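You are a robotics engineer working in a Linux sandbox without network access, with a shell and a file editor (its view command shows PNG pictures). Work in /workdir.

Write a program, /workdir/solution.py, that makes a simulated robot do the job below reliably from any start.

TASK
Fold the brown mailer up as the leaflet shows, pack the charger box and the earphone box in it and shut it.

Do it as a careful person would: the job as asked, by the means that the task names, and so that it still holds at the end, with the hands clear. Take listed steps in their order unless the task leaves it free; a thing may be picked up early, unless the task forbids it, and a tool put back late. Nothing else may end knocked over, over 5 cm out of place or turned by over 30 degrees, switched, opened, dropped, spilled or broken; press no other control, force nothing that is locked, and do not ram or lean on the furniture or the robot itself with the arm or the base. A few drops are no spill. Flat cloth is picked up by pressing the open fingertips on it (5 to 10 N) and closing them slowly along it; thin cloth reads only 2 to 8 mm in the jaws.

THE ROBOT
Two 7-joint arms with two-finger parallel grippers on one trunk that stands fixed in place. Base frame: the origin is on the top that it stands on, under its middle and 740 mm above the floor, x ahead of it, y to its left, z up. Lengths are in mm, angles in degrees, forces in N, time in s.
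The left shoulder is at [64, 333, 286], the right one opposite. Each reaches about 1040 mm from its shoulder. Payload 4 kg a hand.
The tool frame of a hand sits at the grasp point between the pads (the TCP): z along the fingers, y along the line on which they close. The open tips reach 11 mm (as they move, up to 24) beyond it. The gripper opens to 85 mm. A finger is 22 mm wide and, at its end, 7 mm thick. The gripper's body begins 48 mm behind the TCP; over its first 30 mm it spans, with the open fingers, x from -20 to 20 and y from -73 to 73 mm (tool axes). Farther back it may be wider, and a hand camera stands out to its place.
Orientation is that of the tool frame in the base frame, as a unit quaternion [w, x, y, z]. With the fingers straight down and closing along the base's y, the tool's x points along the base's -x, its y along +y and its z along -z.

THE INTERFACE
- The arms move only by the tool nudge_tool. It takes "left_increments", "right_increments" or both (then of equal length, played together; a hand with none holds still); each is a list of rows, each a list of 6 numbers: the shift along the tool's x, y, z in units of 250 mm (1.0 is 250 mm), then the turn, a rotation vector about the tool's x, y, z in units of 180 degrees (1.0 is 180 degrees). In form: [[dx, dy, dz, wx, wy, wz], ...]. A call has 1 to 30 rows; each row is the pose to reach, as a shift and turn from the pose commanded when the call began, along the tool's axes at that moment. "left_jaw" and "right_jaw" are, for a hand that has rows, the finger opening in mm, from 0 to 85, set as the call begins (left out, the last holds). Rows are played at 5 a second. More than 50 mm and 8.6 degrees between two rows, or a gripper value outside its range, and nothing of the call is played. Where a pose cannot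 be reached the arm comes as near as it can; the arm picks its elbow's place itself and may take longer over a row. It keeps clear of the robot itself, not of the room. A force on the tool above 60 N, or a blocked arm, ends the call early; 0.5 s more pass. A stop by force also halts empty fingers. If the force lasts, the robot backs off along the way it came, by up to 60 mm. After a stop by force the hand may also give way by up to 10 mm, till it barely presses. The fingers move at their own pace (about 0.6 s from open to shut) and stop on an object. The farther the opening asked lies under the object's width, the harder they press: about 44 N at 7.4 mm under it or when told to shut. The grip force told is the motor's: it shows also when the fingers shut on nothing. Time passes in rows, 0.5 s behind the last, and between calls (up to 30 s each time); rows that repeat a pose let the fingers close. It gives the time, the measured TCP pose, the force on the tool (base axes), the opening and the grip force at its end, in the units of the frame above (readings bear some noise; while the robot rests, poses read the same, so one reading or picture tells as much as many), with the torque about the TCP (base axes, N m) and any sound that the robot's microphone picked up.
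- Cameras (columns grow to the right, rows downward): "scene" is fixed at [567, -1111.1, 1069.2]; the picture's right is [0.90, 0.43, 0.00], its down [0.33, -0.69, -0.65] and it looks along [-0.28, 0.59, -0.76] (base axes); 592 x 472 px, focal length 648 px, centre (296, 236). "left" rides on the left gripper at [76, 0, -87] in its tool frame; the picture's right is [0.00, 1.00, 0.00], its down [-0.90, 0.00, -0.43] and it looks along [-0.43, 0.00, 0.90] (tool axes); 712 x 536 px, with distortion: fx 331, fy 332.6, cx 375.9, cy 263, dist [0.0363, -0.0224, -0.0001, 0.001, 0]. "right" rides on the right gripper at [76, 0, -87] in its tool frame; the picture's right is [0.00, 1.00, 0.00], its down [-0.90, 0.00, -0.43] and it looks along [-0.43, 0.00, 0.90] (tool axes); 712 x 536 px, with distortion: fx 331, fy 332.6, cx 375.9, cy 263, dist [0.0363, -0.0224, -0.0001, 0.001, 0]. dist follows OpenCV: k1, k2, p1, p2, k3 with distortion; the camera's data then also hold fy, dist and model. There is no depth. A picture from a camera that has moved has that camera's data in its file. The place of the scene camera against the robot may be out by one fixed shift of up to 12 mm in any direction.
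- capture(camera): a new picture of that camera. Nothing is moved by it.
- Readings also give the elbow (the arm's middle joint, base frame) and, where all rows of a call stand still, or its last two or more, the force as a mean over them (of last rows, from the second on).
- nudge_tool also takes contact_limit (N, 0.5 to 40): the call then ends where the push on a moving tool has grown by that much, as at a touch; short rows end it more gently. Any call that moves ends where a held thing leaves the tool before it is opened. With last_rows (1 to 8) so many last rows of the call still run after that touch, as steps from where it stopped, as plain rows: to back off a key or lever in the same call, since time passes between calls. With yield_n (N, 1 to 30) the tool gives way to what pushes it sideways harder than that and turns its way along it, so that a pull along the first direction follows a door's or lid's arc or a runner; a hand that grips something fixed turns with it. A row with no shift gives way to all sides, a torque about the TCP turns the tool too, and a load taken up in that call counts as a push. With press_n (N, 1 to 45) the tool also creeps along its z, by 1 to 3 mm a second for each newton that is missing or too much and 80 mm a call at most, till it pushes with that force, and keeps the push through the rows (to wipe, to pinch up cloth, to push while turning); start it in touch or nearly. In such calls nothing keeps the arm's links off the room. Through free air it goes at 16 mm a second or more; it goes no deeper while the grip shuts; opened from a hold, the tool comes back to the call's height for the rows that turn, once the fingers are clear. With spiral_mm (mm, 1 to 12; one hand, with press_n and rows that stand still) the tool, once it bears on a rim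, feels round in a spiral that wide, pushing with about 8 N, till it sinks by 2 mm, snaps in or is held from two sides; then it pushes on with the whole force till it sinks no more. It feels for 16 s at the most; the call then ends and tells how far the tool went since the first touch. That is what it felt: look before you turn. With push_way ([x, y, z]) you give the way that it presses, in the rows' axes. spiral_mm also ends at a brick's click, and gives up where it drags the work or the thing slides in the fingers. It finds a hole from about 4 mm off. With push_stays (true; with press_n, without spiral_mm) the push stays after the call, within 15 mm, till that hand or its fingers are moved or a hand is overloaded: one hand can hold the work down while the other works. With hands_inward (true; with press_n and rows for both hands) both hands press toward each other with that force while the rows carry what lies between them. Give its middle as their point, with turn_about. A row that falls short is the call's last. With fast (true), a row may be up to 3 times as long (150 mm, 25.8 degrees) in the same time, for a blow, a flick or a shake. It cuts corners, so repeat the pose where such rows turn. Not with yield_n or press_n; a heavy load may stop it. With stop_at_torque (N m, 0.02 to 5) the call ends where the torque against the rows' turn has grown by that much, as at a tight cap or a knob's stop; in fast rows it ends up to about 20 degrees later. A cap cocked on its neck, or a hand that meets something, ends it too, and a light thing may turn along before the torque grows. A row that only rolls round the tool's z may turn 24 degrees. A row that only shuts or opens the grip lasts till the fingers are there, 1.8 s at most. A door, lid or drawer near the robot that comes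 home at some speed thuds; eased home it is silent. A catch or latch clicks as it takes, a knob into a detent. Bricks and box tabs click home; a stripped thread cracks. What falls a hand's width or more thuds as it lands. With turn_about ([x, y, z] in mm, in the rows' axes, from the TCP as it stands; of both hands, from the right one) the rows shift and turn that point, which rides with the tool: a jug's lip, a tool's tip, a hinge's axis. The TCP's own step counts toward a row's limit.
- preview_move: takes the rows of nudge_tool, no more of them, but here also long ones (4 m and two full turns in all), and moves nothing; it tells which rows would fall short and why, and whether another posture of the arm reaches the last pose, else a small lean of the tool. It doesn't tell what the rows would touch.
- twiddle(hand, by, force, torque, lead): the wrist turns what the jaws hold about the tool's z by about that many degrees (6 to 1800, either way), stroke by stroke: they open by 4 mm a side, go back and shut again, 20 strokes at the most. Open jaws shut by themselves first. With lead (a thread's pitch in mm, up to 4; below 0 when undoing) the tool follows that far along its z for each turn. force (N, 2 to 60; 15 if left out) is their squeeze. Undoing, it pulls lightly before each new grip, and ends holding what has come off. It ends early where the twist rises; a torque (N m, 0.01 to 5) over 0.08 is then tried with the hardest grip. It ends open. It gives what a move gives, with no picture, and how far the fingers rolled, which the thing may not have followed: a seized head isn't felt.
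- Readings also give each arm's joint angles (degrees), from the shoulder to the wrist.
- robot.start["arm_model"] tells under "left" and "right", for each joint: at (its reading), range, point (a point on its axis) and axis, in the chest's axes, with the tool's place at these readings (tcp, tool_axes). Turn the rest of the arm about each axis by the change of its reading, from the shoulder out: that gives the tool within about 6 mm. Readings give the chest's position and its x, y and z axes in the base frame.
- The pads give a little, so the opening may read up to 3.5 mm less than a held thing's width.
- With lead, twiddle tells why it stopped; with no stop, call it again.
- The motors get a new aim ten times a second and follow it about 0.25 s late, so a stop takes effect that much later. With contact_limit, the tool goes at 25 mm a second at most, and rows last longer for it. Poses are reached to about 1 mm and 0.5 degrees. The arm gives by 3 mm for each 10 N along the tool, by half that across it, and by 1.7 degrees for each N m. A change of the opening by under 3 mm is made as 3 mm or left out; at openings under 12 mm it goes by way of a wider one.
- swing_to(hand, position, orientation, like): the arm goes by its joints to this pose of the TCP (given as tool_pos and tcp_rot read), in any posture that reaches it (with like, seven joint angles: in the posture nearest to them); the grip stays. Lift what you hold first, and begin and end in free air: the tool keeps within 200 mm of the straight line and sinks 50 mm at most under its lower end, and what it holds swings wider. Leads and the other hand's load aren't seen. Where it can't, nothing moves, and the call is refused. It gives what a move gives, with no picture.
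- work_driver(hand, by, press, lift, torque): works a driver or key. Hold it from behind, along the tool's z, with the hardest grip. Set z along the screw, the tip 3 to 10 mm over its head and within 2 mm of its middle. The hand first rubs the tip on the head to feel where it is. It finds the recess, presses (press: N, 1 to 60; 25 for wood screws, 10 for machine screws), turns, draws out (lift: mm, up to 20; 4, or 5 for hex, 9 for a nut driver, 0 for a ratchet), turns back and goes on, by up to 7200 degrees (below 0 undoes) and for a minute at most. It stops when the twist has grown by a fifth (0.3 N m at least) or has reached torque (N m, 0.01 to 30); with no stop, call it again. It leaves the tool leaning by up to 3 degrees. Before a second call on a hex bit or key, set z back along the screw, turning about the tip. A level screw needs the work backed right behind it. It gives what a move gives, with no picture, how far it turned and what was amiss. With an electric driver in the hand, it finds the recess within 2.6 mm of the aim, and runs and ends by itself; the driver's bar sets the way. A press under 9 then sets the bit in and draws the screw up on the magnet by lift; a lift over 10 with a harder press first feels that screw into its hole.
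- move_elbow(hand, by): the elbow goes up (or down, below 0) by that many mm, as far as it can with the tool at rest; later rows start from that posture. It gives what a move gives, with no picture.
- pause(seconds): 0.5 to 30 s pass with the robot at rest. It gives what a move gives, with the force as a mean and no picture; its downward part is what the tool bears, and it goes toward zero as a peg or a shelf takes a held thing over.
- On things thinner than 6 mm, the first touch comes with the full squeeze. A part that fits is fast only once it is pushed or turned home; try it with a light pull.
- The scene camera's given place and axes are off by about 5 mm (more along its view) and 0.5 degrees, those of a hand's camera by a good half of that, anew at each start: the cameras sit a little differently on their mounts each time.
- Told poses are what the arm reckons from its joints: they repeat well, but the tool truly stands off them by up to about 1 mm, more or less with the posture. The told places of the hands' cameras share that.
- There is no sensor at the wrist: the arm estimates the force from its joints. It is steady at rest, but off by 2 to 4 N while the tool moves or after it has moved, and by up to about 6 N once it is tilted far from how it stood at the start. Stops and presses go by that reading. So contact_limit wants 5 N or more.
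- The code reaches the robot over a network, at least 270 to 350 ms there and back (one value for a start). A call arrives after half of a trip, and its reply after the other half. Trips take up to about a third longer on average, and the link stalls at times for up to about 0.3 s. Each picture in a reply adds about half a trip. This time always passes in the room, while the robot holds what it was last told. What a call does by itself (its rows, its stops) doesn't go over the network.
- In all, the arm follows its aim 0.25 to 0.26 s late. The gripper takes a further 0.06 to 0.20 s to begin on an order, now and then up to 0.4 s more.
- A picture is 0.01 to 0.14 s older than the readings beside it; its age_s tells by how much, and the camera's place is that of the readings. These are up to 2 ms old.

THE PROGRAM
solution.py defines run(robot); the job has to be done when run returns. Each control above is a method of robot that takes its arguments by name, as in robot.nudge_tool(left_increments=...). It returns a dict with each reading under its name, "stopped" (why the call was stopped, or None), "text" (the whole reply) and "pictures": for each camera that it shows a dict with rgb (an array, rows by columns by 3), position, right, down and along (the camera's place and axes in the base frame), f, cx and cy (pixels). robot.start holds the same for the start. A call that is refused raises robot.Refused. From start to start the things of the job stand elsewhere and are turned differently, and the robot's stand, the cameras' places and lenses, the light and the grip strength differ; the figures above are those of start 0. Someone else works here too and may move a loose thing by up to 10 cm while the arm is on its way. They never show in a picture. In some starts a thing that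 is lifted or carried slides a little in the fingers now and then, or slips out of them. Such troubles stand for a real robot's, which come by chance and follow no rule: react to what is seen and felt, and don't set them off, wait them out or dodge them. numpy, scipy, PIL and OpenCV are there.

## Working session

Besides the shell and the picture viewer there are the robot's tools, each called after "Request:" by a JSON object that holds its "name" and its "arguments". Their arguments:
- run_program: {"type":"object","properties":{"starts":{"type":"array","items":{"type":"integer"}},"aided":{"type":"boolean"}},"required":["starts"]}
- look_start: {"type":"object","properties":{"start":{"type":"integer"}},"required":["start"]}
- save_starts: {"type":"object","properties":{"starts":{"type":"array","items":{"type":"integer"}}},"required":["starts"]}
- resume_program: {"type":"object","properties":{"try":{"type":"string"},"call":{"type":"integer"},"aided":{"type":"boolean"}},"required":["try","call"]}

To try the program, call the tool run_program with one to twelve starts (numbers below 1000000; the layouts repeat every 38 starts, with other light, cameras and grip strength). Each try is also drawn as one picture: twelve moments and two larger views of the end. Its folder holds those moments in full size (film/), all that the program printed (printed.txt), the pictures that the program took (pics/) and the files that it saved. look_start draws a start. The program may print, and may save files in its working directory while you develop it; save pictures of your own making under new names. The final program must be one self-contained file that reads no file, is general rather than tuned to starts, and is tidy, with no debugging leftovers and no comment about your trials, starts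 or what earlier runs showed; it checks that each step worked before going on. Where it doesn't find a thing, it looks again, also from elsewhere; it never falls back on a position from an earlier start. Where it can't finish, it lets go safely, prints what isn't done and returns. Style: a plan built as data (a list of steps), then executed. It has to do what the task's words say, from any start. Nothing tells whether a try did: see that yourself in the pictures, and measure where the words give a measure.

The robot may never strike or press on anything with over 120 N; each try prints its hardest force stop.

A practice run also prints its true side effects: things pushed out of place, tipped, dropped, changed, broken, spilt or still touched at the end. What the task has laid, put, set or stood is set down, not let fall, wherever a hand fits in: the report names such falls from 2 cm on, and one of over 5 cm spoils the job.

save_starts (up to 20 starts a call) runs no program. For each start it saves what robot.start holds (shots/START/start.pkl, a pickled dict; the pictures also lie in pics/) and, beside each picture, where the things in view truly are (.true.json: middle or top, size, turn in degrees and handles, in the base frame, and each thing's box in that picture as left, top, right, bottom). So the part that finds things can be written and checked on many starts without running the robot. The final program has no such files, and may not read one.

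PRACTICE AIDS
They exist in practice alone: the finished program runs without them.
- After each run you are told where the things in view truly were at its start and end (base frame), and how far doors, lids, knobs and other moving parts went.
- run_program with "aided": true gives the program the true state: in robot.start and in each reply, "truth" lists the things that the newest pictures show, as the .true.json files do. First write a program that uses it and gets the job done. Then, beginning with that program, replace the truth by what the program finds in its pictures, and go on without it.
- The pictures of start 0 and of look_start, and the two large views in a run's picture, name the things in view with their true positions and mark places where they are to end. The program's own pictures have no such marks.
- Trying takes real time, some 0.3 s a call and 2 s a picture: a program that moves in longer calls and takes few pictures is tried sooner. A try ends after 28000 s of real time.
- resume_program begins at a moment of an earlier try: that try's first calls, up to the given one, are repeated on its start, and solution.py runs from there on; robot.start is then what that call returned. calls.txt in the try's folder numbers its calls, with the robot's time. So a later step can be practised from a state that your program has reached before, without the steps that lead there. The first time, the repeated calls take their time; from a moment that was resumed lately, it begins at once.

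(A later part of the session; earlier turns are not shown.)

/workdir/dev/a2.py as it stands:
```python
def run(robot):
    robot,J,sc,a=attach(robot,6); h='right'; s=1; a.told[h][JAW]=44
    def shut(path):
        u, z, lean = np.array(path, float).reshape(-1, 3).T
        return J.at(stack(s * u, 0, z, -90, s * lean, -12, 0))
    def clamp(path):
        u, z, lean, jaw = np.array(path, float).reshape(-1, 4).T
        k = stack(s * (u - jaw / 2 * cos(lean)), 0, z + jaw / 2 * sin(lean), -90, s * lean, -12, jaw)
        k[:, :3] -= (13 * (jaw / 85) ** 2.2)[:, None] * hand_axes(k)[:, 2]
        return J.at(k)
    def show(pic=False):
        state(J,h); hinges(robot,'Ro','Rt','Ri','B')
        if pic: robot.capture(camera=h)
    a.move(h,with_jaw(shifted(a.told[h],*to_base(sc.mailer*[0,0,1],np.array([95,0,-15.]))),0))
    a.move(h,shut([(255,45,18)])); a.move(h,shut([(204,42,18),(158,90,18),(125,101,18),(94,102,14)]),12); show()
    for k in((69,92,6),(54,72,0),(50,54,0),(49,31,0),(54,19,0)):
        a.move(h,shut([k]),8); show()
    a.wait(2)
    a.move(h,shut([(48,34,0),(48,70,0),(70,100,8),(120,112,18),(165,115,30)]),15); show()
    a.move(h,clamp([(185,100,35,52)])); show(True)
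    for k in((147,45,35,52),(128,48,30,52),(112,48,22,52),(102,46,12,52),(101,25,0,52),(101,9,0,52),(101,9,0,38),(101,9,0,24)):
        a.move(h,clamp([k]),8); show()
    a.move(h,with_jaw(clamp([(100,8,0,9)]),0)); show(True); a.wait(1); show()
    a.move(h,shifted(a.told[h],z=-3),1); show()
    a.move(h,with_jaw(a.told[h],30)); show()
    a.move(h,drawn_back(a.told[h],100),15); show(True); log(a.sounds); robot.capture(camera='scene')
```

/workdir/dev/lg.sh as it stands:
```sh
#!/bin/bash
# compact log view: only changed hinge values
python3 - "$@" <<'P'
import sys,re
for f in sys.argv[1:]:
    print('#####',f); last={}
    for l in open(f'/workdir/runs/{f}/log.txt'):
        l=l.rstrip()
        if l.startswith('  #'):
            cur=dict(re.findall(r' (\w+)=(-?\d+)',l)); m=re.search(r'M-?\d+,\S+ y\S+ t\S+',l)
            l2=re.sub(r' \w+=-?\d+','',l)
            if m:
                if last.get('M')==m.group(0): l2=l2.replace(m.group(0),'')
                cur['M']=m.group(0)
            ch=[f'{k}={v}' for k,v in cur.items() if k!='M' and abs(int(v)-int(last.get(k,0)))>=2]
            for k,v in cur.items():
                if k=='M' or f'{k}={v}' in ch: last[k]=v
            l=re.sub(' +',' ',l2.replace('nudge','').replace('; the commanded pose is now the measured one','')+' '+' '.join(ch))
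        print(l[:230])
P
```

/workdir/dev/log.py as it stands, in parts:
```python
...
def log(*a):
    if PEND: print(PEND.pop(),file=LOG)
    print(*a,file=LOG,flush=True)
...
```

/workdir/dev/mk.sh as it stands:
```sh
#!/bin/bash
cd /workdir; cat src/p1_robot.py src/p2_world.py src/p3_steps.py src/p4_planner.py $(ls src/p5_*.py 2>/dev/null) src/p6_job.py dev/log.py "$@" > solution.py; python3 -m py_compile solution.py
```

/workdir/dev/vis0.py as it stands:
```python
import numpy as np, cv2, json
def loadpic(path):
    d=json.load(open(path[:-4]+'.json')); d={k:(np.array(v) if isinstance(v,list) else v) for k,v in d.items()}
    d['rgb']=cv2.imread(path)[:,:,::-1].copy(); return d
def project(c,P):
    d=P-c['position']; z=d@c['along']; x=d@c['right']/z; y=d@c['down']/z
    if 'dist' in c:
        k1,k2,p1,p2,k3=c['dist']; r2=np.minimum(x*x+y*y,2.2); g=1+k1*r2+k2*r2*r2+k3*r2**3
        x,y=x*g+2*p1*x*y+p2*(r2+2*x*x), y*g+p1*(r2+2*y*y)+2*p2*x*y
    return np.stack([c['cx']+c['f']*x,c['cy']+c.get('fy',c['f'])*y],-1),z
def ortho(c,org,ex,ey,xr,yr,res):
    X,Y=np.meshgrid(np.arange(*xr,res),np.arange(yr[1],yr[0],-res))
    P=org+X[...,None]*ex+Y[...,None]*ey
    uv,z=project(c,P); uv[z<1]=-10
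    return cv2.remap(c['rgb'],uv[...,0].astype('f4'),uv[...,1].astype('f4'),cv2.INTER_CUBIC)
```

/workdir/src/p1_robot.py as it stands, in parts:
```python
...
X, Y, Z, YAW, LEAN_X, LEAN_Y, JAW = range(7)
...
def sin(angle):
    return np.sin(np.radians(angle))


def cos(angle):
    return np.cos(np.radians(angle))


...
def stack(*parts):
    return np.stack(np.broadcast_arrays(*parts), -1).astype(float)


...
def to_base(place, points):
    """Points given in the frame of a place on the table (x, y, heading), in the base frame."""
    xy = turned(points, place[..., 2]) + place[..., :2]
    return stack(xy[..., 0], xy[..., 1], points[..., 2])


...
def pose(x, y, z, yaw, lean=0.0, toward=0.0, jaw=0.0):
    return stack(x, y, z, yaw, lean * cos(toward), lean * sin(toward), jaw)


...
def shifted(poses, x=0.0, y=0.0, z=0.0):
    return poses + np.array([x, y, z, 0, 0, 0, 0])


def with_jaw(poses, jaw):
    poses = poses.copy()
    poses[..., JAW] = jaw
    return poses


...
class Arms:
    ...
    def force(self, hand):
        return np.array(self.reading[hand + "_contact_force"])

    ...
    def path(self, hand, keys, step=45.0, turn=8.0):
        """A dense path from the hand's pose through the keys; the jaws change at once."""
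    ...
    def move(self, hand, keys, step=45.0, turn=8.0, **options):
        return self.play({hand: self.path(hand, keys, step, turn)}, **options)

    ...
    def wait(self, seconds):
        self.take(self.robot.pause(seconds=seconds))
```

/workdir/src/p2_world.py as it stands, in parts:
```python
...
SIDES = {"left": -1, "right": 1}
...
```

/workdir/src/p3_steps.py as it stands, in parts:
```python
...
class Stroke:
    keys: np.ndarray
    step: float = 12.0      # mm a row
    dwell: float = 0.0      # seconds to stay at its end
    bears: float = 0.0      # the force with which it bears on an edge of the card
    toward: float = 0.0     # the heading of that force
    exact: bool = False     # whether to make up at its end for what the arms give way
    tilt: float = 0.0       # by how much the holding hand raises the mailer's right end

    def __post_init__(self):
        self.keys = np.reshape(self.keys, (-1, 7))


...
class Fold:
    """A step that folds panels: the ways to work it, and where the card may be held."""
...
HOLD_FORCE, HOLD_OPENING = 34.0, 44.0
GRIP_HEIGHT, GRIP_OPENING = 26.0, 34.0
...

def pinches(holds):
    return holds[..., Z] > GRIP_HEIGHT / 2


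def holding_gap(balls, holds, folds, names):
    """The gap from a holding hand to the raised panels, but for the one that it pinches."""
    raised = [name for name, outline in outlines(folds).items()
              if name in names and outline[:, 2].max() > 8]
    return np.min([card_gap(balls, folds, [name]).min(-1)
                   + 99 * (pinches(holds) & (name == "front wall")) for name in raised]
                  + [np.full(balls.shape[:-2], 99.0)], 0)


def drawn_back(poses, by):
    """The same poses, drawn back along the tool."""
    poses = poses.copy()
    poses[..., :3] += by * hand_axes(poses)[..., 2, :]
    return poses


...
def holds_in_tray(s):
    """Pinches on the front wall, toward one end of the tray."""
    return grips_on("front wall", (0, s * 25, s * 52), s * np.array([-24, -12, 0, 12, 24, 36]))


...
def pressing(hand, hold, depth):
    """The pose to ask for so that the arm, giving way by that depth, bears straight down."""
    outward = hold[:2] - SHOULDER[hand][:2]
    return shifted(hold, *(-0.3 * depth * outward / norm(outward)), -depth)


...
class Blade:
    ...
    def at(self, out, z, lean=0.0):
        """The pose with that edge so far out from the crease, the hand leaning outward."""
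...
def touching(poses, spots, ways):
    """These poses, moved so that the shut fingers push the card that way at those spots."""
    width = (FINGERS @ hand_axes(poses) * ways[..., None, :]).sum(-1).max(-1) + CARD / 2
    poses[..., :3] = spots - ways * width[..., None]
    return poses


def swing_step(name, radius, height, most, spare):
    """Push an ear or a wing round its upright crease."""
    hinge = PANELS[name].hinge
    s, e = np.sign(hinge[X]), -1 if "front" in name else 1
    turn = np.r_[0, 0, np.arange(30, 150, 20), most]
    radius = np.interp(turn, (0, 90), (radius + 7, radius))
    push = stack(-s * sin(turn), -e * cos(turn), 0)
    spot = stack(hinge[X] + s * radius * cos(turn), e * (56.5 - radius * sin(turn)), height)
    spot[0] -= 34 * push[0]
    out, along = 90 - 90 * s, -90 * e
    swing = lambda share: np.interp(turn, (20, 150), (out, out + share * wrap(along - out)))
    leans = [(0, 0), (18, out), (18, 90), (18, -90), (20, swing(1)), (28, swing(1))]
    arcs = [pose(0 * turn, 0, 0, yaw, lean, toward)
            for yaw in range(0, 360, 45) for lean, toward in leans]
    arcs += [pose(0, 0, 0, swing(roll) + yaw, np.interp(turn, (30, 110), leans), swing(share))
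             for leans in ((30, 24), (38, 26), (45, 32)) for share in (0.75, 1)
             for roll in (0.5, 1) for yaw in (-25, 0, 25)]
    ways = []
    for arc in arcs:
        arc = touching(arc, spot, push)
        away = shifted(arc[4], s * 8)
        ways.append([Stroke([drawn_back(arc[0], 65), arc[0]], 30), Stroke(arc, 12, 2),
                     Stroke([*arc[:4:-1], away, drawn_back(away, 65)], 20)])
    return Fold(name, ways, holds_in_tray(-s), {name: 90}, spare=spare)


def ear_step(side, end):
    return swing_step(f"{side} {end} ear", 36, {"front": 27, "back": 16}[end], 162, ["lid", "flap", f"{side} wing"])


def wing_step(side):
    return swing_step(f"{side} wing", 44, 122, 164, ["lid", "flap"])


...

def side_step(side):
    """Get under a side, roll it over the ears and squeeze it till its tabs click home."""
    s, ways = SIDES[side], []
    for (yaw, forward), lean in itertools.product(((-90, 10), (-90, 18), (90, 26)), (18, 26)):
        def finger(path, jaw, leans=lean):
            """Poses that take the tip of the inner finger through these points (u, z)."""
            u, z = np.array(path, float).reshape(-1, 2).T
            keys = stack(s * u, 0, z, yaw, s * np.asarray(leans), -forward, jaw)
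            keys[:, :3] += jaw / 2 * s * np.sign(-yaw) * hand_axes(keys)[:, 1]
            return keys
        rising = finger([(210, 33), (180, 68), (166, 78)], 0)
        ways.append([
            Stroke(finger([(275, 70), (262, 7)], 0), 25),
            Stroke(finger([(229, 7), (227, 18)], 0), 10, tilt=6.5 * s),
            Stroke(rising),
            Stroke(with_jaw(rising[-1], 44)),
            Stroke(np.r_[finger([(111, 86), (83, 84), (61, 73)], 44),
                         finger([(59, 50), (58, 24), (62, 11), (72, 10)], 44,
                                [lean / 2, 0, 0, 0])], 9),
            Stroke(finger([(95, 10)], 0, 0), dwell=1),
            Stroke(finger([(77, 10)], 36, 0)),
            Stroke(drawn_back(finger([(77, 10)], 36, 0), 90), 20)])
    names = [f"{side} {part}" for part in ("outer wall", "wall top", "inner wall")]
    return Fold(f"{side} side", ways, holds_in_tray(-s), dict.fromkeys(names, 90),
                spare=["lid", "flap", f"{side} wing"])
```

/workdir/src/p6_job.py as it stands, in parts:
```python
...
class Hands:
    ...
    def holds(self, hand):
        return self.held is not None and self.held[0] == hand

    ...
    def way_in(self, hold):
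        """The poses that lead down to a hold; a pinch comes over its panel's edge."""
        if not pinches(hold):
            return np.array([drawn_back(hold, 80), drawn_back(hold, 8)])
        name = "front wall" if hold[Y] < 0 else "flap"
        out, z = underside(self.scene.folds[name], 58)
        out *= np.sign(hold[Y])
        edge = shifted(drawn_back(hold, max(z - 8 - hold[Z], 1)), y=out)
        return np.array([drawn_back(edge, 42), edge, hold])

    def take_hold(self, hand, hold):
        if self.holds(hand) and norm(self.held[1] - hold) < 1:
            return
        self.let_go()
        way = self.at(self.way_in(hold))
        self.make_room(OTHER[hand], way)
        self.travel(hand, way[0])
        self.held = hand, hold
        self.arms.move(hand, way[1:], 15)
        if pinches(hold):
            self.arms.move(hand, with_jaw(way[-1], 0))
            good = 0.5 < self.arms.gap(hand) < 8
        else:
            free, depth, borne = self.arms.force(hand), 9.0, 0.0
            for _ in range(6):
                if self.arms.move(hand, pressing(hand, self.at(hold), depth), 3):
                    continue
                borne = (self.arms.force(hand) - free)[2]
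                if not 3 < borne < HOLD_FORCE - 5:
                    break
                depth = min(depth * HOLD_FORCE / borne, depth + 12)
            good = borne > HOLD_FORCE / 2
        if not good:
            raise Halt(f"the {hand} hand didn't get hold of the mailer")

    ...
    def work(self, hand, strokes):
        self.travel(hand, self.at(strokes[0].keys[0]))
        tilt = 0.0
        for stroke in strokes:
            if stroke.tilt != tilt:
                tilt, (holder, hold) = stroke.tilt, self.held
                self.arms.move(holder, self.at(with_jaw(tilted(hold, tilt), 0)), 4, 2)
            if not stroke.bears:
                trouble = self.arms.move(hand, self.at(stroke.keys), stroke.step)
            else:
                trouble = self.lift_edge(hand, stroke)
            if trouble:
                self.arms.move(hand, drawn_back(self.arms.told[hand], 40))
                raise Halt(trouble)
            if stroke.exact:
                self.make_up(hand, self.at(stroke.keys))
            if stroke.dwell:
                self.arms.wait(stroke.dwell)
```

View /tmp/m.png

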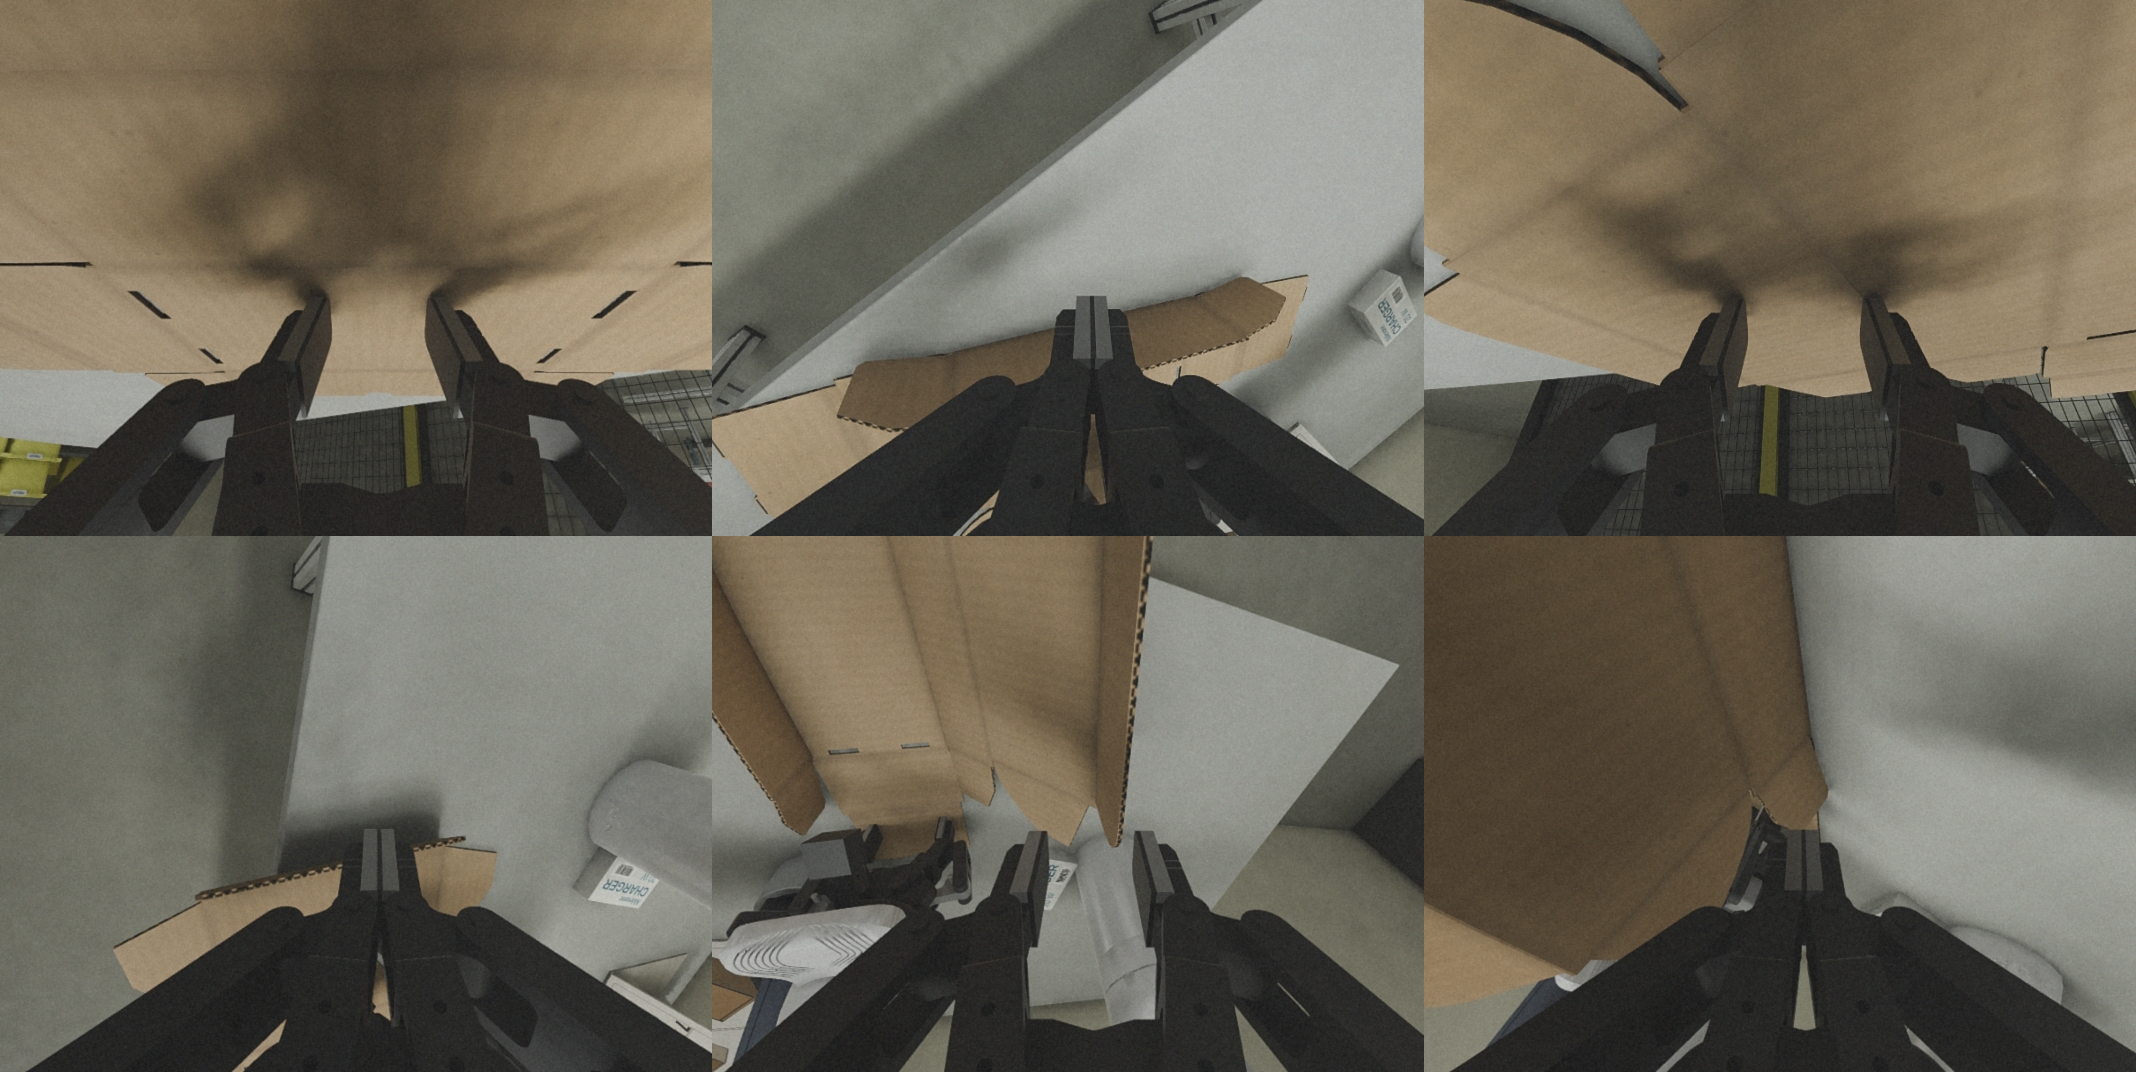

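```bash
cd /workdir && python3 - <<'E'
import sys; sys.path.insert(0,'dev')
from vis0 import *
def rect(f,pl,xr,yr,res):
    c=loadpic(f); a=np.radians(pl[2]); ex=np.array([np.cos(a),np.sin(a),0]); ey=np.array([-np.sin(a),np.cos(a),0])
    im=ortho(c,np.array([pl[0],pl[1],3.]),ex,ey,xr,yr,res)[:,:,::-1].copy()
    for u in range(int(xr[0]),int(xr[1])):
        if u%5==0:
            x=int((u-xr[0])/res); cv2.line(im,(x,0),(x,12),(0,0,255),1); cv2.putText(im,str(u),(x-10,24),0,.35,(0,0,255))
    print(f,(c['position']-[pl[0],pl[1],0])@np.array([ex,ey,[0,0,1]]).T)
    return im
f='runs/028_start6/pics/015_right.png'
a=rect(f,(224,65,57),(-112,-78),(-60,62),.1); b=rect(f,(224,65,57),(78,112),(-60,62),.1)
cv2.imwrite('/tmp/m.png',np.hstack([a,b]))
E
grep -n "#8[0-9] \|#9[0-9] " runs/028_start6/log.txt | cut -c1-120 | head -20
```

```text
runs/028_start6/pics/015_right.png [ -1.51015463 148.66088737  63.5       ]
runs/028_start6/pics/015_right.png [ -1.51015463 148.66088737  63.5       ]
86:  #80 221s nudge L3 g64.9 l[0 6 32] r[0 0 0] M280,-39,2 y-165 t0 B=46 F=86 Rfe=-11 Ri=1 Rt=-1 T=43   lag[  0.2   3.7 
88:  #83 225s nudge R14 g0.0 l[0 6 32] r[0 -2 -1] M280,-39,2 y-165 t0 B=46 F=86 Rfe=-11 Ri=1 T=43  
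89:  #84 227s nudge R4 g0.0 l[0 6 32] r[0 -2 -1] M280,-39,2 y-165 t0 B=55 F=86 Lid=1 Rfe=-11 T=43  
90:  #85 231s nudge R15 g0.0 l[0 6 32] r[1 -10 9] M280,-38,2 y-164 t0 B=139 F=86 Lbe=-3 Lid=1 Rbe=-3 Rfe=-11 T=43   lag[
92:  #86 232s nudge R1 g0.0 l[0 6 32] r[2 -12 13] M279,-38,2 y-164 t0 B=142 F=86 Lbe=-10 Lid=1 Rbe=-10 Rfe=-11 T=43   la
94:  #87 233s nudge R1 g0.0 l[-1 6 33] r[2 -12 11] M279,-38,2 y-164 t0 B=145 F=86 Lbe=-17 Lid=1 Rbe=-17 Rfe=-11 T=43   l
96:  #88 246s pause  l[-1 6 33] r[1 -8 6] M279,-37,2 y-164 t0 B=148 F=86 Lbe=-27 Lid=1 Rbe=-27 Rfe=-11 T=43  
97:  #89 249s nudge R14 g0.0 l[-1 6 33] r[0 0 -1] M279,-37,2 y-164 t0 B=88 F=86 Lbe=-13 Lid=1 Rbe=-13 Rfe=-11 T=43  
100:  #92 252s nudge L6 g61.6 l[1 3 -1] r[0 0 -1] M279,-37,2 y-164 t0 B=88 F=86 Lbe=-13 Lid=1 Rbe=-13 Rfe=-11 T=43 stopp
101:  #93 254s nudge L6 g61.6 l[0 3 0] r[0 0 -1] M279,-37,2 y-164 t0 B=88 F=86 Lbe=-13 Lid=1 Rbe=-13 Rfe=-11 T=43  
102:  #94 259s nudge L15 g61.6 l[-1 1 -1] r[0 0 -1] M279,-37,2 y-164 t0 B=88 F=86 Lbe=-13 Lid=1 Rbe=-13 Rfe=-11 T=43  
103:  #95 264s nudge R23 g44.4 l[-1 1 -1] r[-1 0 1] M279,-37,2 y-164 t0 B=88 F=86 Lbe=-13 Lfe=-11 Lid=1 Rbe=-13 Rfe=-11 
104:  #96 266s move_  l[-1 1 -1] r[-1 0 0] M279,-37,2 y-164 t0 B=88 F=86 Lbe=-13 Lfe=-11 Lid=1 Rbe=-13 Rfe=-11 T=43   ri
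105:  #97 268s nudge R5 g44.4 l[-1 1 -1] r[0 -1 1] M279,-37,2 y-164 t0 B=88 F=86 Lbe=-13 Lfe=-11 Lid=1 Rbe=-13 Rfe=-11 T
106:  #98 270s nudge R6 g45.1 l[-1 1 -1] r[-2 -1 29] M279,-37,2 y-164 t0 B=88 F=86 Lbe=-13 Lfe=-11 Lid=1 Rbe=-13 Rfe=-11
107:  #99 271s nudge R1 g45.1 l[-1 1 -1] r[-2 -2 31] M279,-37,2 y-164 t0 B=88 F=86 Lbe=-13 Lfe=-11 Lid=1 Rbe=-13 Rfe=-11
```

View /tmp/m.png

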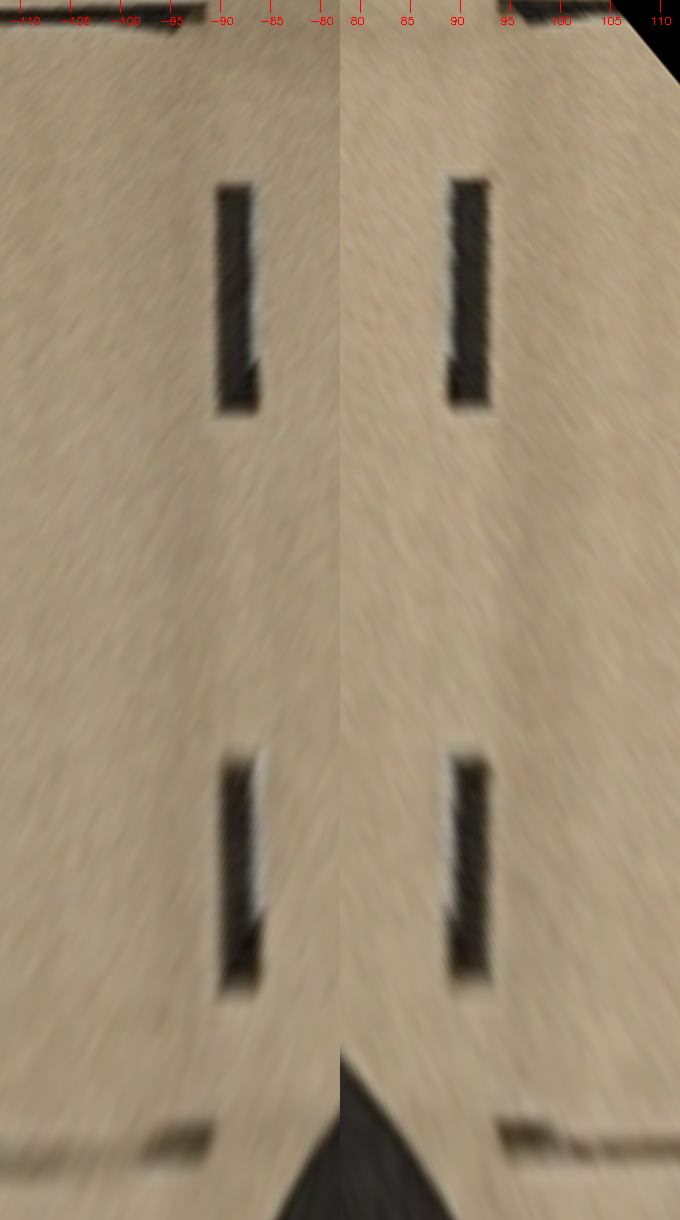

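```bash
cd /workdir && python3 - <<'E'
s=open('dev/a2.py').read()
i=s.index("    a.move(h,with_jaw(shifted")
s=s[:i]+'''    a.move(h,with_jaw(shifted(a.told[h],*to_base(sc.mailer*[0,0,1],np.array([95,0,-15.]))),0))
    a.move(h,shut([(255,45,18),(204,42,18),(158,90,18),(125,101,18),(94,102,14),(69,92,6),(54,72,0),(50,54,0),(49,31,0),(54,19,0)]),14); show()
    a.move(h,shut([(48,34,0),(48,70,0),(70,100,8),(120,112,18),(165,115,30)]),25)
    a.move(h,clamp([(185,100,35,52)]))
    a.move(h,clamp([(147,45,35,52),(128,48,30,52),(112,48,22,52),(102,46,12,52),(101,25,0,52),(101,10,0,52),(101,10,0,38),(101,9,0,24)]),12); show()
    a.move(h,with_jaw(clamp([(100,8,0,9)]),0)); show()
    a.move(h,with_jaw(a.told[h],30)); show()
    a.move(h,drawn_back(a.told[h],80),15); show()
    a.move(h,shut([(94,80,0)])); a.wait(5); show(); 
    for z in(70,66,62,58,54,50,46,42):
        a.move(h,shut([(94,z,0)]),3); show()
        if a.sounds or a.force(h)[2]>40: break
    a.move(h,shut([(94,90,0)]),8); show(True); log(a.sounds)
'''
open('dev/a2.py','w').write(s)
E
dev/mk.sh dev/a0.py dev/a2.py
```

```text
(no output)
```

Request:
{"name": "resume_program", "arguments": {"try": "030_start6", "call": 146, "aided": true}}

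```text
start 6: the program ran to its end; ended at 425 s after 23 calls; force stops 0; side effects: ml box front is still touched; picture: runs/034_start6/film.png
truly, at the start (base frame, mm): brown mailer middle [224.0, 64.0, 2.0], turned 57.0 degrees; charger box middle [18.0, -229.0, 10.0], turned 14.0 degrees; brown mailer inside top [221.0, 67.0, 3.0], turned 57.0 degrees; earphone box middle [182.0, 334.0, 9.0], turned 122.0 degrees; brown mailer right inner wall middle [332.0, 231.0, 2.0], turned to 0.0 degrees (shut 90.0, open 0.0); brown mailer right wall top middle [314.0, 203.0, 2.0], turned to 0.0 degrees (shut 90.0, open 0.0); brown mailer right outer wall middle [295.0, 173.0, 2.0], turned to -0.0 degrees (shut 90.0, open 0.0); brown mailer front wall middle [297.0, 17.0, 2.0], turned to 0.0 degrees (shut 90.0, open 0.0); brown mailer right front ear middle [362.0, 118.0, 2.0], turned to -0.0 degrees (shut 90.0, open 0.0); brown mailer right back ear middle [216.0, 212.0, 2.0], turned to 0.0 degrees (shut 90.0, open 0.0); brown mailer left front ear middle [231.0, -83.0, 2.0], turned to -0.0 degrees (shut 90.0, open 0.0); brown mailer left outer wall middle [153.0, -45.0, 2.0], turned to -0.0 degrees (shut 90.0, open 0.0); brown mailer right lid wing middle [137.0, 252.0, 2.0], turned to 0.0 degrees (shut 90.0, open 0.0); brown mailer left wall top middle [134.0, -74.0, 2.0], turned to 0.0 degrees (shut 90.0, open 0.0); brown mailer back wall middle [150.0, 112.0, 2.0], turned to -0.0 degrees (shut 90.0, open 0.0); brown mailer left inner wall middle [115.0, -103.0, 2.0], turned to 0.0 degrees (shut 90.0, open 0.0)
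truly, at the end (base frame, mm): brown mailer middle [239.0, -78.0, 2.0], turned -15.0 degrees; charger box middle [23.0, -250.0, 10.0], turned -9.0 degrees; brown mailer inside top [240.0, -74.0, 3.0], turned -15.0 degrees; earphone box middle [182.0, 334.0, 9.0], turned 122.0 degrees; brown mailer right wall top middle [331.0, -103.0, 64.0], turned to 95.0 degrees (shut 90.0, open 0.0); brown mailer front wall middle [224.0, -132.0, 33.0], turned to 90.0 degrees (shut 90.0, open 0.0); brown mailer left front ear middle [108.0, -106.0, 32.0], turned to -11.8 degrees (shut 90.0, open 0.0); brown mailer right lid wing middle [361.0, -48.0, 120.0], turned to 1.3 degrees (shut 90.0, open 0.0); brown mailer right outer wall middle [334.0, -103.0, 33.0], turned to 89.6 degrees (shut 90.0, open 0.0); brown mailer right inner wall middle [328.0, -102.0, 33.0], turned to 85.4 degrees (shut 90.0, open 0.0); brown mailer right front ear middle [323.0, -133.0, 32.0], turned to 89.5 degrees (shut 90.0, open 0.0); brown mailer right back ear middle [339.0, -71.0, 33.0], turned to 89.5 degrees (shut 90.0, open 0.0); brown mailer left outer wall middle [114.0, -44.0, 2.0], turned to 0.5 degrees (shut 90.0, open 0.0); brown mailer lid middle [255.0, -19.0, 119.0], turned to 0.7 degrees (shut 90.0, open 0.0); brown mailer back wall middle [254.0, -22.0, 33.0], turned to 87.6 degrees (shut 90.0, open 0.0); brown mailer left wall top middle [80.0, -35.0, 2.0], turned to 0.6 degrees (shut 90.0, open 0.0)
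truly, parts that move: brown mailer right inner wall turns from 90 (shut) to 0 (open) degrees: 0 at the start, 0 to 110.3 on the way, 85.4 at the end; brown mailer right wall top turns from 90 (shut) to 0 (open) degrees: 0 at the start, 0 to 95.1 on the way, 95 at the end; brown mailer right outer wall turns from 90 (shut) to 0 (open) degrees: -0 at the start, -0 to 90.4 on the way, 89.6 at the end; brown mailer front wall turns from 90 (shut) to 0 (open) degrees: 0 at the start, 0 to 90.2 on the way, 90 at the end; brown mailer right front ear turns from 90 (shut) to 0 (open) degrees: -0 at the start, -0 to 90.3 on the way, 89.5 at the end; brown mailer right back ear turns from 90 (shut) to 0 (open) degrees: 0 at the start, 0 to 93.2 on the way, 89.5 at the end; brown mailer left front ear turns from 90 (shut) to 0 (open) degrees: -0 at the start, -11.8 to -0 on the way, -11.8 at the end; brown mailer left outer wall turns from 90 (shut) to 0 (open) degrees: -0 at the start, -0 to 0.6 on the way, 0.5 at the end
```

```bash
cd /workdir && dev/lg.sh 034_start6
```

```text
##### 034_start6
 #4 384s R3 g0.0 l[0 1 0] r[0 -1 -1] M239,-78,2 y-15 t0 B=83 F=89 Lbe=-13 Lfe=-11 Rfe=87 Ro=29 Rt=4
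 #5 390s R26 g0.0 l[0 1 -2] r[-1 -1 1] M240,-78,2 y-15 t0 Rbe=89 Rfe=89 Ri=60 Ro=90 Rt=87
       tip [52.8 -0.2 18.5] told [54.  0. 19.] lean [  0.1 -11.8] F [-1.2 -2.1  1.1] Fo [ 0.   1.1 -2.1]
      {'Ri': 60.4, 'Ro': 90.1, 'Rt': 87.3, 'B': 83.7}
 #6 393s R10 g0.0 l[0 1 0] r[-1 -1 -2] M239,-78,2 y-15 t0 Rbe=83 Rfe=87 Ri=27 Ro=43 Rt=43
 #7 395s R1 g52.4 l[0 1 0] r[0 -1 -1] 
 #8 399s R17 g50.4 l[-1 3 -1] r[3 -1 7] M238,-78,2 y-15 t0 Rbe=93 Rfe=90 Ri=59 Ro=90 Rt=83
 #9 401s R1 g37.6 l[-1 3 -1] r[0 -1 0] M239,-78,2 y-15 t0 Rbe=90 Ri=75 Rt=78
 #10 402s R1 g24.4 l[0 3 -1] r[-1 0 0] lag[ 1.4 -0. 1.2] Ri=83 Rt=83
       tip [87.7 -0.2  7. ] told [89.   0.2  8.2] lean [  0.3 -12. ] F [-1.1 -0.7  0. ] Fo [-0.2  3.1 -1.8]
      {'Ri': 83.0, 'Ro': 89.7, 'Rt': 83.0, 'B': 83.5}
 #11 404s R1 g9.2 l[2 1 -2] r[-2 -1 2] M240,-78,2 y-15 t0 Ri=110 Rt=69
       tip [95.3  0.1  8.1] told [95.5  0.   7.9] lean [ -0.  -11.9] F [-1.6 -2.4  2.8] Fo [ 1.9  2.5 -2.5]
      {'Ro': 90.0, 'Ri': 110.3, 'Rt': 69.7, 'B': 83.5}
 #12 405s R1 g30.4 l[1 2 -1] r[0 -1 0] M239,-78,2 y-15 t0 Ri=107 Rt=71
       tip [95.5 -0.   6.9] told [95.5  0.   7.9] lean [ -0.2 -11.9] F [-0.3 -2.   0.5] Fo [ 0.4  2.4 -1.7]
      {'Ro': 89.8, 'Ri': 107.8, 'Rt': 71.2, 'B': 83.5}
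 #13 407s R6 g30.4 l[1 1 -1] r[0 -1 -1] 
       tip [ 95.  -16.6  85.6] told [ 95.5 -16.6  86.2] lean [ -0.1 -12. ] F [ 0.2 -1.2 -1.1] Fo [ 0.8  2.1 -1.3]
      {'Rt': 71.4, 'Ri': 107.6, 'Ro': 89.8, 'B': 83.5}
 #14 409s R1 g0.0 l[1 1 -1] r[0 -1 0] 
 #15 415s pause l[1 0 0] r[0 -1 0] 
       tip [93.2  0.3 79.2] told [94.  0. 80.] lean [ -0.2 -11.9] F [ 1.2 -1.3 -0.9] Fo [ 0.9  1.1 -0.2]
      {'Rt': 71.4, 'Ri': 107.6, 'Ro': 89.8, 'B': 83.5}
 #16 416s R4 g0.0 l[1 1 3] r[0 -1 1] 
       tip [93.4 -0.1 69.4] told [94.  0. 70.] lean [ -0.  -11.9] F [-0.4 -1.7  1.5] Fo [1.  2.1 3.3]
      {'Rt': 72.8, 'Ri': 106.2, 'Ro': 89.8, 'B': 83.5}
 #17 417s R2 g0.0 l[3 1 1] r[-2 -2 8] lag[ 0.6 -0.4 -2.6] Ri=98 Rt=80
       tip [93.3  0.3 68.6] told [94.  0. 66.] lean [ -0.1 -12. ] F [-1.5 -2.6  8.4] Fo [3.3 1.9 1.1]
      {'Rt': 80.6, 'Ri': 98.7, 'Ro': 89.6, 'B': 83.5}
 #18 419s R2 g0.0 l[4 1 1] r[-4 -3 19] lag[ 0.7 -0.5 -6.3] B=87
       tip [93.2  0.3 68.3] told [94.  0. 62.] lean [  0. -12.] F [-3.1 -4.2 19.9] Fo [3.8 2.5 1.2]
      {'Rt': 80.8, 'Ri': 98.5, 'Ro': 89.6, 'B': 87.0}
 #19 420s R2 g0.0 l[4 1 1] r[-5 -3 27] lag[ 0.7 -0.3 -9.4] Ri=92 Rt=86
       tip [93.2  0.1 67.4] told [94.  0. 58.] lean [ -0.2 -12.1] F [-4.7 -4.8 27.8] Fo [4.2 2.5 1.5]
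      {'Rt': 86.8, 'Ri': 92.6, 'Ro': 89.5, 'B': 87.4}
 #20 421s R2 g0.0 l[5 1 2] r[-8 -3 37] M240,-78,2 y-15 t0 lag[ 0.5 -0.3 -12.7] Ri=85 Rt=95
       tip [93.4  0.1 66.7] told [94.  0. 54.] lean [  0. -12.] F [-7.7 -5.5 37.4] Fo [4.8 2.5 2.1]
      {'Rt': 95.0, 'Ri': 85.4, 'Ro': 89.5, 'B': 87.5}
 #21 422s R2 g0.0 l[5 1 2] r[-9 -3 48] lag[ 0.4 -0.3 -16.5] 
       tip [93.5  0.2 66.5] told [94.  0. 50.] lean [ -0.2 -12.1] F [-7.8 -5.8 48. ] Fo [4.9 2.7 2. ]
      {'Rt': 95.1, 'Ri': 85.3, 'Ro': 89.5, 'B': 87.5}
 #22 424s R5 g0.0 l[2 1 1] r[0 -1 -1] M239,-78,2 y-15 t0 
       tip [93.8  0.3 89.3] told [94.  0. 90.] lean [ -0.2 -11.9] F [-0.2 -1.1 -1.6] Fo [1.8 2.5 1.4]
      {'Rt': 95.0, 'Ro': 89.6, 'Ri': 85.3, 'B': 87.6}
[]
```

```bash
cd /workdir
python3 - <<'E'
s=open('src/p3_steps.py').read()
s=s.replace('''    tilt: float = 0.0       # by how much the holding hand raises the mailer's right end
''','''    tilt: float = 0.0       # by how much the holding hand raises the mailer's right end
    presses: float = 0.0    # the force with which it presses down at its end
''')
s=s.replace('''def pinches(holds):
    return holds[..., Z] > GRIP_HEIGHT / 2
''','''def pinches(holds):
    return holds[..., JAW] == GRIP_OPENING


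def backs(holds):
    return holds[..., JAW] == 0
''')
s=s.replace('''    """The gap from a holding hand to the raised panels, but for the one that it pinches."""''','''    """The gap from a holding hand to the raised panels, but for the one that it holds."""''')
s=s.replace('''                   + 99 * (pinches(holds) & (name == "front wall")) for name in raised]''','''                   + 99 * (pinches(holds) & (name == "front wall"))
                   + 8 * (backs(holds) & (name == "back wall")) for name in raised]''')
s=s.replace('''def swing_step(name, radius, height, most, spare):''','''def swing_step(name, radius, height, most, dwell, spare):''')
s=s.replace('''Stroke([drawn_back(arc[0], 65), arc[0]], 30), Stroke(arc, 12, 2),''','''Stroke([drawn_back(arc[0], 65), arc[0]], 30), Stroke(arc, 12, dwell),''')
s=s.replace('''    return swing_step(f"{side} {end} ear", 36, {"front": 27, "back": 16}[end], 162, ["lid", "flap", f"{side} wing"])''','''    return swing_step(f"{side} {end} ear", 36, {"front": 27, "back": 16}[end], 162, 2,
                      ["lid", "flap", f"{side} wing"])''')
s=s.replace('''44, 122, 164, ["lid", "flap"])''','''42, 116, 162, 8, ["lid", "flap"])''')
i=s.index('def side_step')
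s=s[:i]+'''def side_step(side):
    """Get under a side, crease it, roll it over the ears and press its tabs into their slots."""
    s, ways = SIDES[side], []
    for (yaw, forward), lean in itertools.product(((-90, 10), (-90, 18), (90, 26)), (18, 26)):
        def shut(*path):
            """Poses of the shut fingers: u, z and the lean outward."""
            u, z, out = np.array(path, float).T
            return stack(s * u, 0, z, yaw, s * out, -forward, 0)

        def astride(*path):
            """Poses of the parted fingers: the outer tip's u and z, the lean, the opening."""
            u, z, out, jaw = np.array(path, float).T
            keys = shut(*zip(u - jaw / 2 * cos(out), z + jaw / 2 * sin(out), out))
            return drawn_back(with_jaw(keys, jaw), -shortfall(jaw)[:, None])

        ways.append([
            Stroke(shut((275, 70, lean), (262, 7, lean)), 25),
            Stroke(shut((229, 7, lean), (227, 18, lean)), 10, tilt=6.5 * s),
            Stroke(shut((208, 38, lean), (158, 90, lean), (125, 101, 18), (94, 102, 14), (69, 92, 6),
                        (54, 72, 0), (50, 54, 0), (49, 31, 0), (54, 19, 0)), 12, 3),
            Stroke(shut((48, 34, 0), (48, 70, 0), (70, 100, 8), (120, 112, 18), (165, 115, 30)), 22),
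            Stroke(astride((189, 98, 35, 53))),
            Stroke(astride((151, 43, 35, 53), (128, 48, 30, 53), (112, 48, 22, 53), (102, 46, 12, 53),
                           (101, 25, 0, 53), (101, 11, 0, 53), (101, 10, 0, 38), (101, 9, 0, 24)), 11),
            Stroke(shut((95.5, 8, 0))),
            Stroke(astride((110, 9, 0, 30), (110, 82, 0, 30)), 16),
            Stroke(shut((94, 80, 0), (94, 69, 0)), 6, presses=34),
            Stroke(drawn_back(shut((94, 69, 0)), 50), 20)])
    names = [f"{side} {part}" for part in ("outer wall", "wall top", "inner wall")]
    return Fold(f"{side} side", ways, holds_in_tray(-s), dict.fromkeys(names, 90),
                spare=["lid", "flap", f"{side} wing"])


def shortfall(opening):
    """By how much parted fingertips fall short of shut ones."""
    return 13 * (opening / 85) ** 2.2


def backstops():
    """Poses that set the shut fingers behind the back wall."""
    leans = [(lean, toward) for lean in (24, 32, 40) for toward in range(0, 181, 30)]
    keys = np.array([pose(u, 0, 0, yaw, *lean) for u in (-62, 0, 62) for lean in leans
                     for yaw in range(0, 360, 45)])
    return touching(keys, stack(keys[:, X], 57, 42), np.array([[0.0, -1.0, 0.0]]))


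def shut_step(lid=0.0, flap=45.0):
    """Draw the lid down by its flap, tuck that in behind the front wall and press it home."""
    lids = np.r_[lid, lid, np.linspace(lid, 52, 7)[1:], 58, 63, 68]
    flaps = np.r_[flap, flap, np.linspace(flap, 110, 7)[1:], 111, 110, 106]
    total, radius = lids + flaps, np.interp(lids + flaps, (60, 150), (40, 33))
    push = stack(0, -cos(total), -sin(total))
    ways = []
    for u, yaw, along, forward in itertools.product((-62, 0, 62), range(0, 360, 90), (-20, 0, 20),
                                                    (10, 28)):
        if yaw % 180 and forward < 25:
            yaw, forward = yaw, forward
        elif forward < 25:
            continue
        spot = stack(u, 56.5 - 109.5 * sin(lids) - radius * sin(total),
                     64.4 + 109.5 * cos(lids) + radius * cos(total))
        spot[0] -= 30 * push[0]
        arc = touching(stack(0, 0, 0, yaw, along, np.interp(total, (70, 150), (0, -forward)), 0),
                       spot, push)
        away, top = shifted(arc[-1], y=-22, z=6), stack(u / 2, -32, 135, yaw, along, 0, 0)
        ways.append([Stroke([drawn_back(arc[0], 30), arc[0]], 25), Stroke(arc, 10, exact=True),
                     Stroke([away, shifted(away, z=60), top], 20),
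                     Stroke([shifted(top, z=-35), shifted(top, y=-6, z=-66)], 8, 10, presses=14),
                     Stroke(shifted(top, y=-6), 10)])
    return Fold("shut", ways, backstops(), {"lid": 90, "flap": 90}, line=(90, 30))
'''
open('src/p3_steps.py','w').write(s)
s=open('src/p6_job.py').read()
s=s.replace('''        if not pinches(hold):
            return np.array([drawn_back(hold, 80), drawn_back(hold, 8)])
''','''        if backs(hold):
            return np.array([drawn_back(shifted(hold, y=14), 70), shifted(hold, y=14), hold])
        if not pinches(hold):
            return np.array([drawn_back(hold, 80), drawn_back(hold, 8)])
''')
s=s.replace('''        if pinches(hold):
            self.arms.move(hand, with_jaw(way[-1], 0))''','''        if backs(hold):
            good = True
        elif pinches(hold):
            self.arms.move(hand, with_jaw(way[-1], 0))''')
s=s.replace('''            if stroke.dwell:
                self.arms.wait(stroke.dwell)''','''            if stroke.presses:
                self.press(hand, stroke.presses)
            if stroke.dwell:
                self.arms.wait(stroke.dwell)''')
s=s.replace('''        else:
            free, depth, borne = self.arms.force(hand), 9.0, 0.0
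            for _ in range(6):
                if self.arms.move(hand, pressing(hand, self.at(hold), depth), 3):
                    continue
                borne = (self.arms.force(hand) - free)[2]
                if not 3 < borne < HOLD_FORCE - 5:
                    break
                depth = min(depth * HOLD_FORCE / borne, depth + 12)
            good = borne > HOLD_FORCE / 2
''','''        else:
            good = self.press(hand, HOLD_FORCE, self.at(hold)) > HOLD_FORCE / 2
''')
s=s.replace('''    def take_hold(self''','''    def press(self, hand, force, touch=None):
        """Bear down from the pose of first touch till the force is there.  Returns the force."""
        touch = self.arms.told[hand] if touch is None else touch
        free, depth, borne = self.arms.force(hand), force / 4, 0.0
        for _ in range(6):
            if self.arms.move(hand, pressing(hand, touch, depth), 3):
                continue
            borne = (self.arms.force(hand) - free)[2]
            if borne > 0.87 * force or depth > force + 8:
                break
            depth = min(depth * force / max(borne, 1), depth + force / 4)
        return borne

    def take_hold(self''')
open('src/p6_job.py','w').write(s)
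E
cat /tmp/t7.py; cat dev/fake.py
```

```text
exec(open('/workdir/dev/fake.py').read())
exec(open('/workdir/dev/a1.py').read())
W={6:((10,100,90.),(-250,150,90.),(224,64,57.)),24:((363,-259,-45.),(455,-26,-42.),(256,-310,-117.))}
for k in W:
    sc=Scene(); sc.table,sc.leaflet,sc.mailer=map(np.array,W[k])
    t=time.time(); steps=plan(sc); print('prep',time.time()-t)
    rows=np.flatnonzero(within_reach(sc)); R={}
    for s in steps[4:]:
        t=time.time(); r=R[s.name]=s.rooms(sc,GRID[rows]); print(s.name,len(s.ways),len(s.holds),'fit %.0f'%s.fits.max(),[(r>x).sum() for x in(0,8,20)],len(rows),'%.1f'%(time.time()-t))
    n=list(R)
    for grp in(n[:4],n[4:7],n[7:]):
        r=np.min([R[x] for x in grp],0); print(grp,[(r>x).sum() for x in(0,8,20)],GRID[rows][np.argsort(-r)[:3]],np.sort(r)[-3:])
import sys,time
for f in ('p1_robot','p2_world','p3_steps','p4_planner','p6_job'): exec(open(f'/workdir/src/{f}.py').read())
np.set_printoptions(precision=1,suppress=True,linewidth=200)
import pickle
class Fake:
    class Refused(Exception): pass
    def __init__(s,k):
        s.start=pickle.load(open(f'/workdir/shots/{k}/start.pkl','rb')); s.state={k:v for k,v in s.start.items() if k!='pictures'}; s.n=0; s.rows=0
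        s.state['stopped']=None; s.state['text']=''
    def nudge_tool(s,**k):
        s.n+=1; st=s.state=dict(s.state)
        for h in HANDS:
            if h+'_increments' in k:
                rows=np.array(k[h+'_increments']); R=Rotation.from_quat(np.roll(st[h+'_tcp_rot'],-1)); s.rows+=len(rows)
                d=np.diff(np.r_[np.zeros((1,6)),rows],axis=0); assert norm(d[:,:3]).max()*250<50, d
                rr=Rotation.from_rotvec(np.r_[np.zeros((1,3)),rows[:,3:]]*np.pi); assert np.degrees((rr[:-1].inv()*rr[1:]).magnitude()).max()<8.6
                st[h+'_tool_pos']=st[h+'_tool_pos']+R.apply(rows[-1,:3]*250)
                st[h+'_tcp_rot']=np.roll((R*rr[-1]).as_quat(),1)
                if h+'_jaw' in k: st[h+'_finger_gap']=max(k[h+'_jaw'],2)
                p=pose_of(st[h+'_tool_pos'],st[h+'_tcp_rot'],0); b,_,j7=posture(h,p)
                st[h+'_elbow']=b[ELBOW]; st[h+'_joint angles']=[0]*6+[SIGN[h]*j7]
                st[h+'_contact_force']=[0,0,HOLD_FORCE*(p[Z]<-3)]
        return st
    def pause(s,**k): return s.state
    def move_elbow(s,**k): return s.state
```

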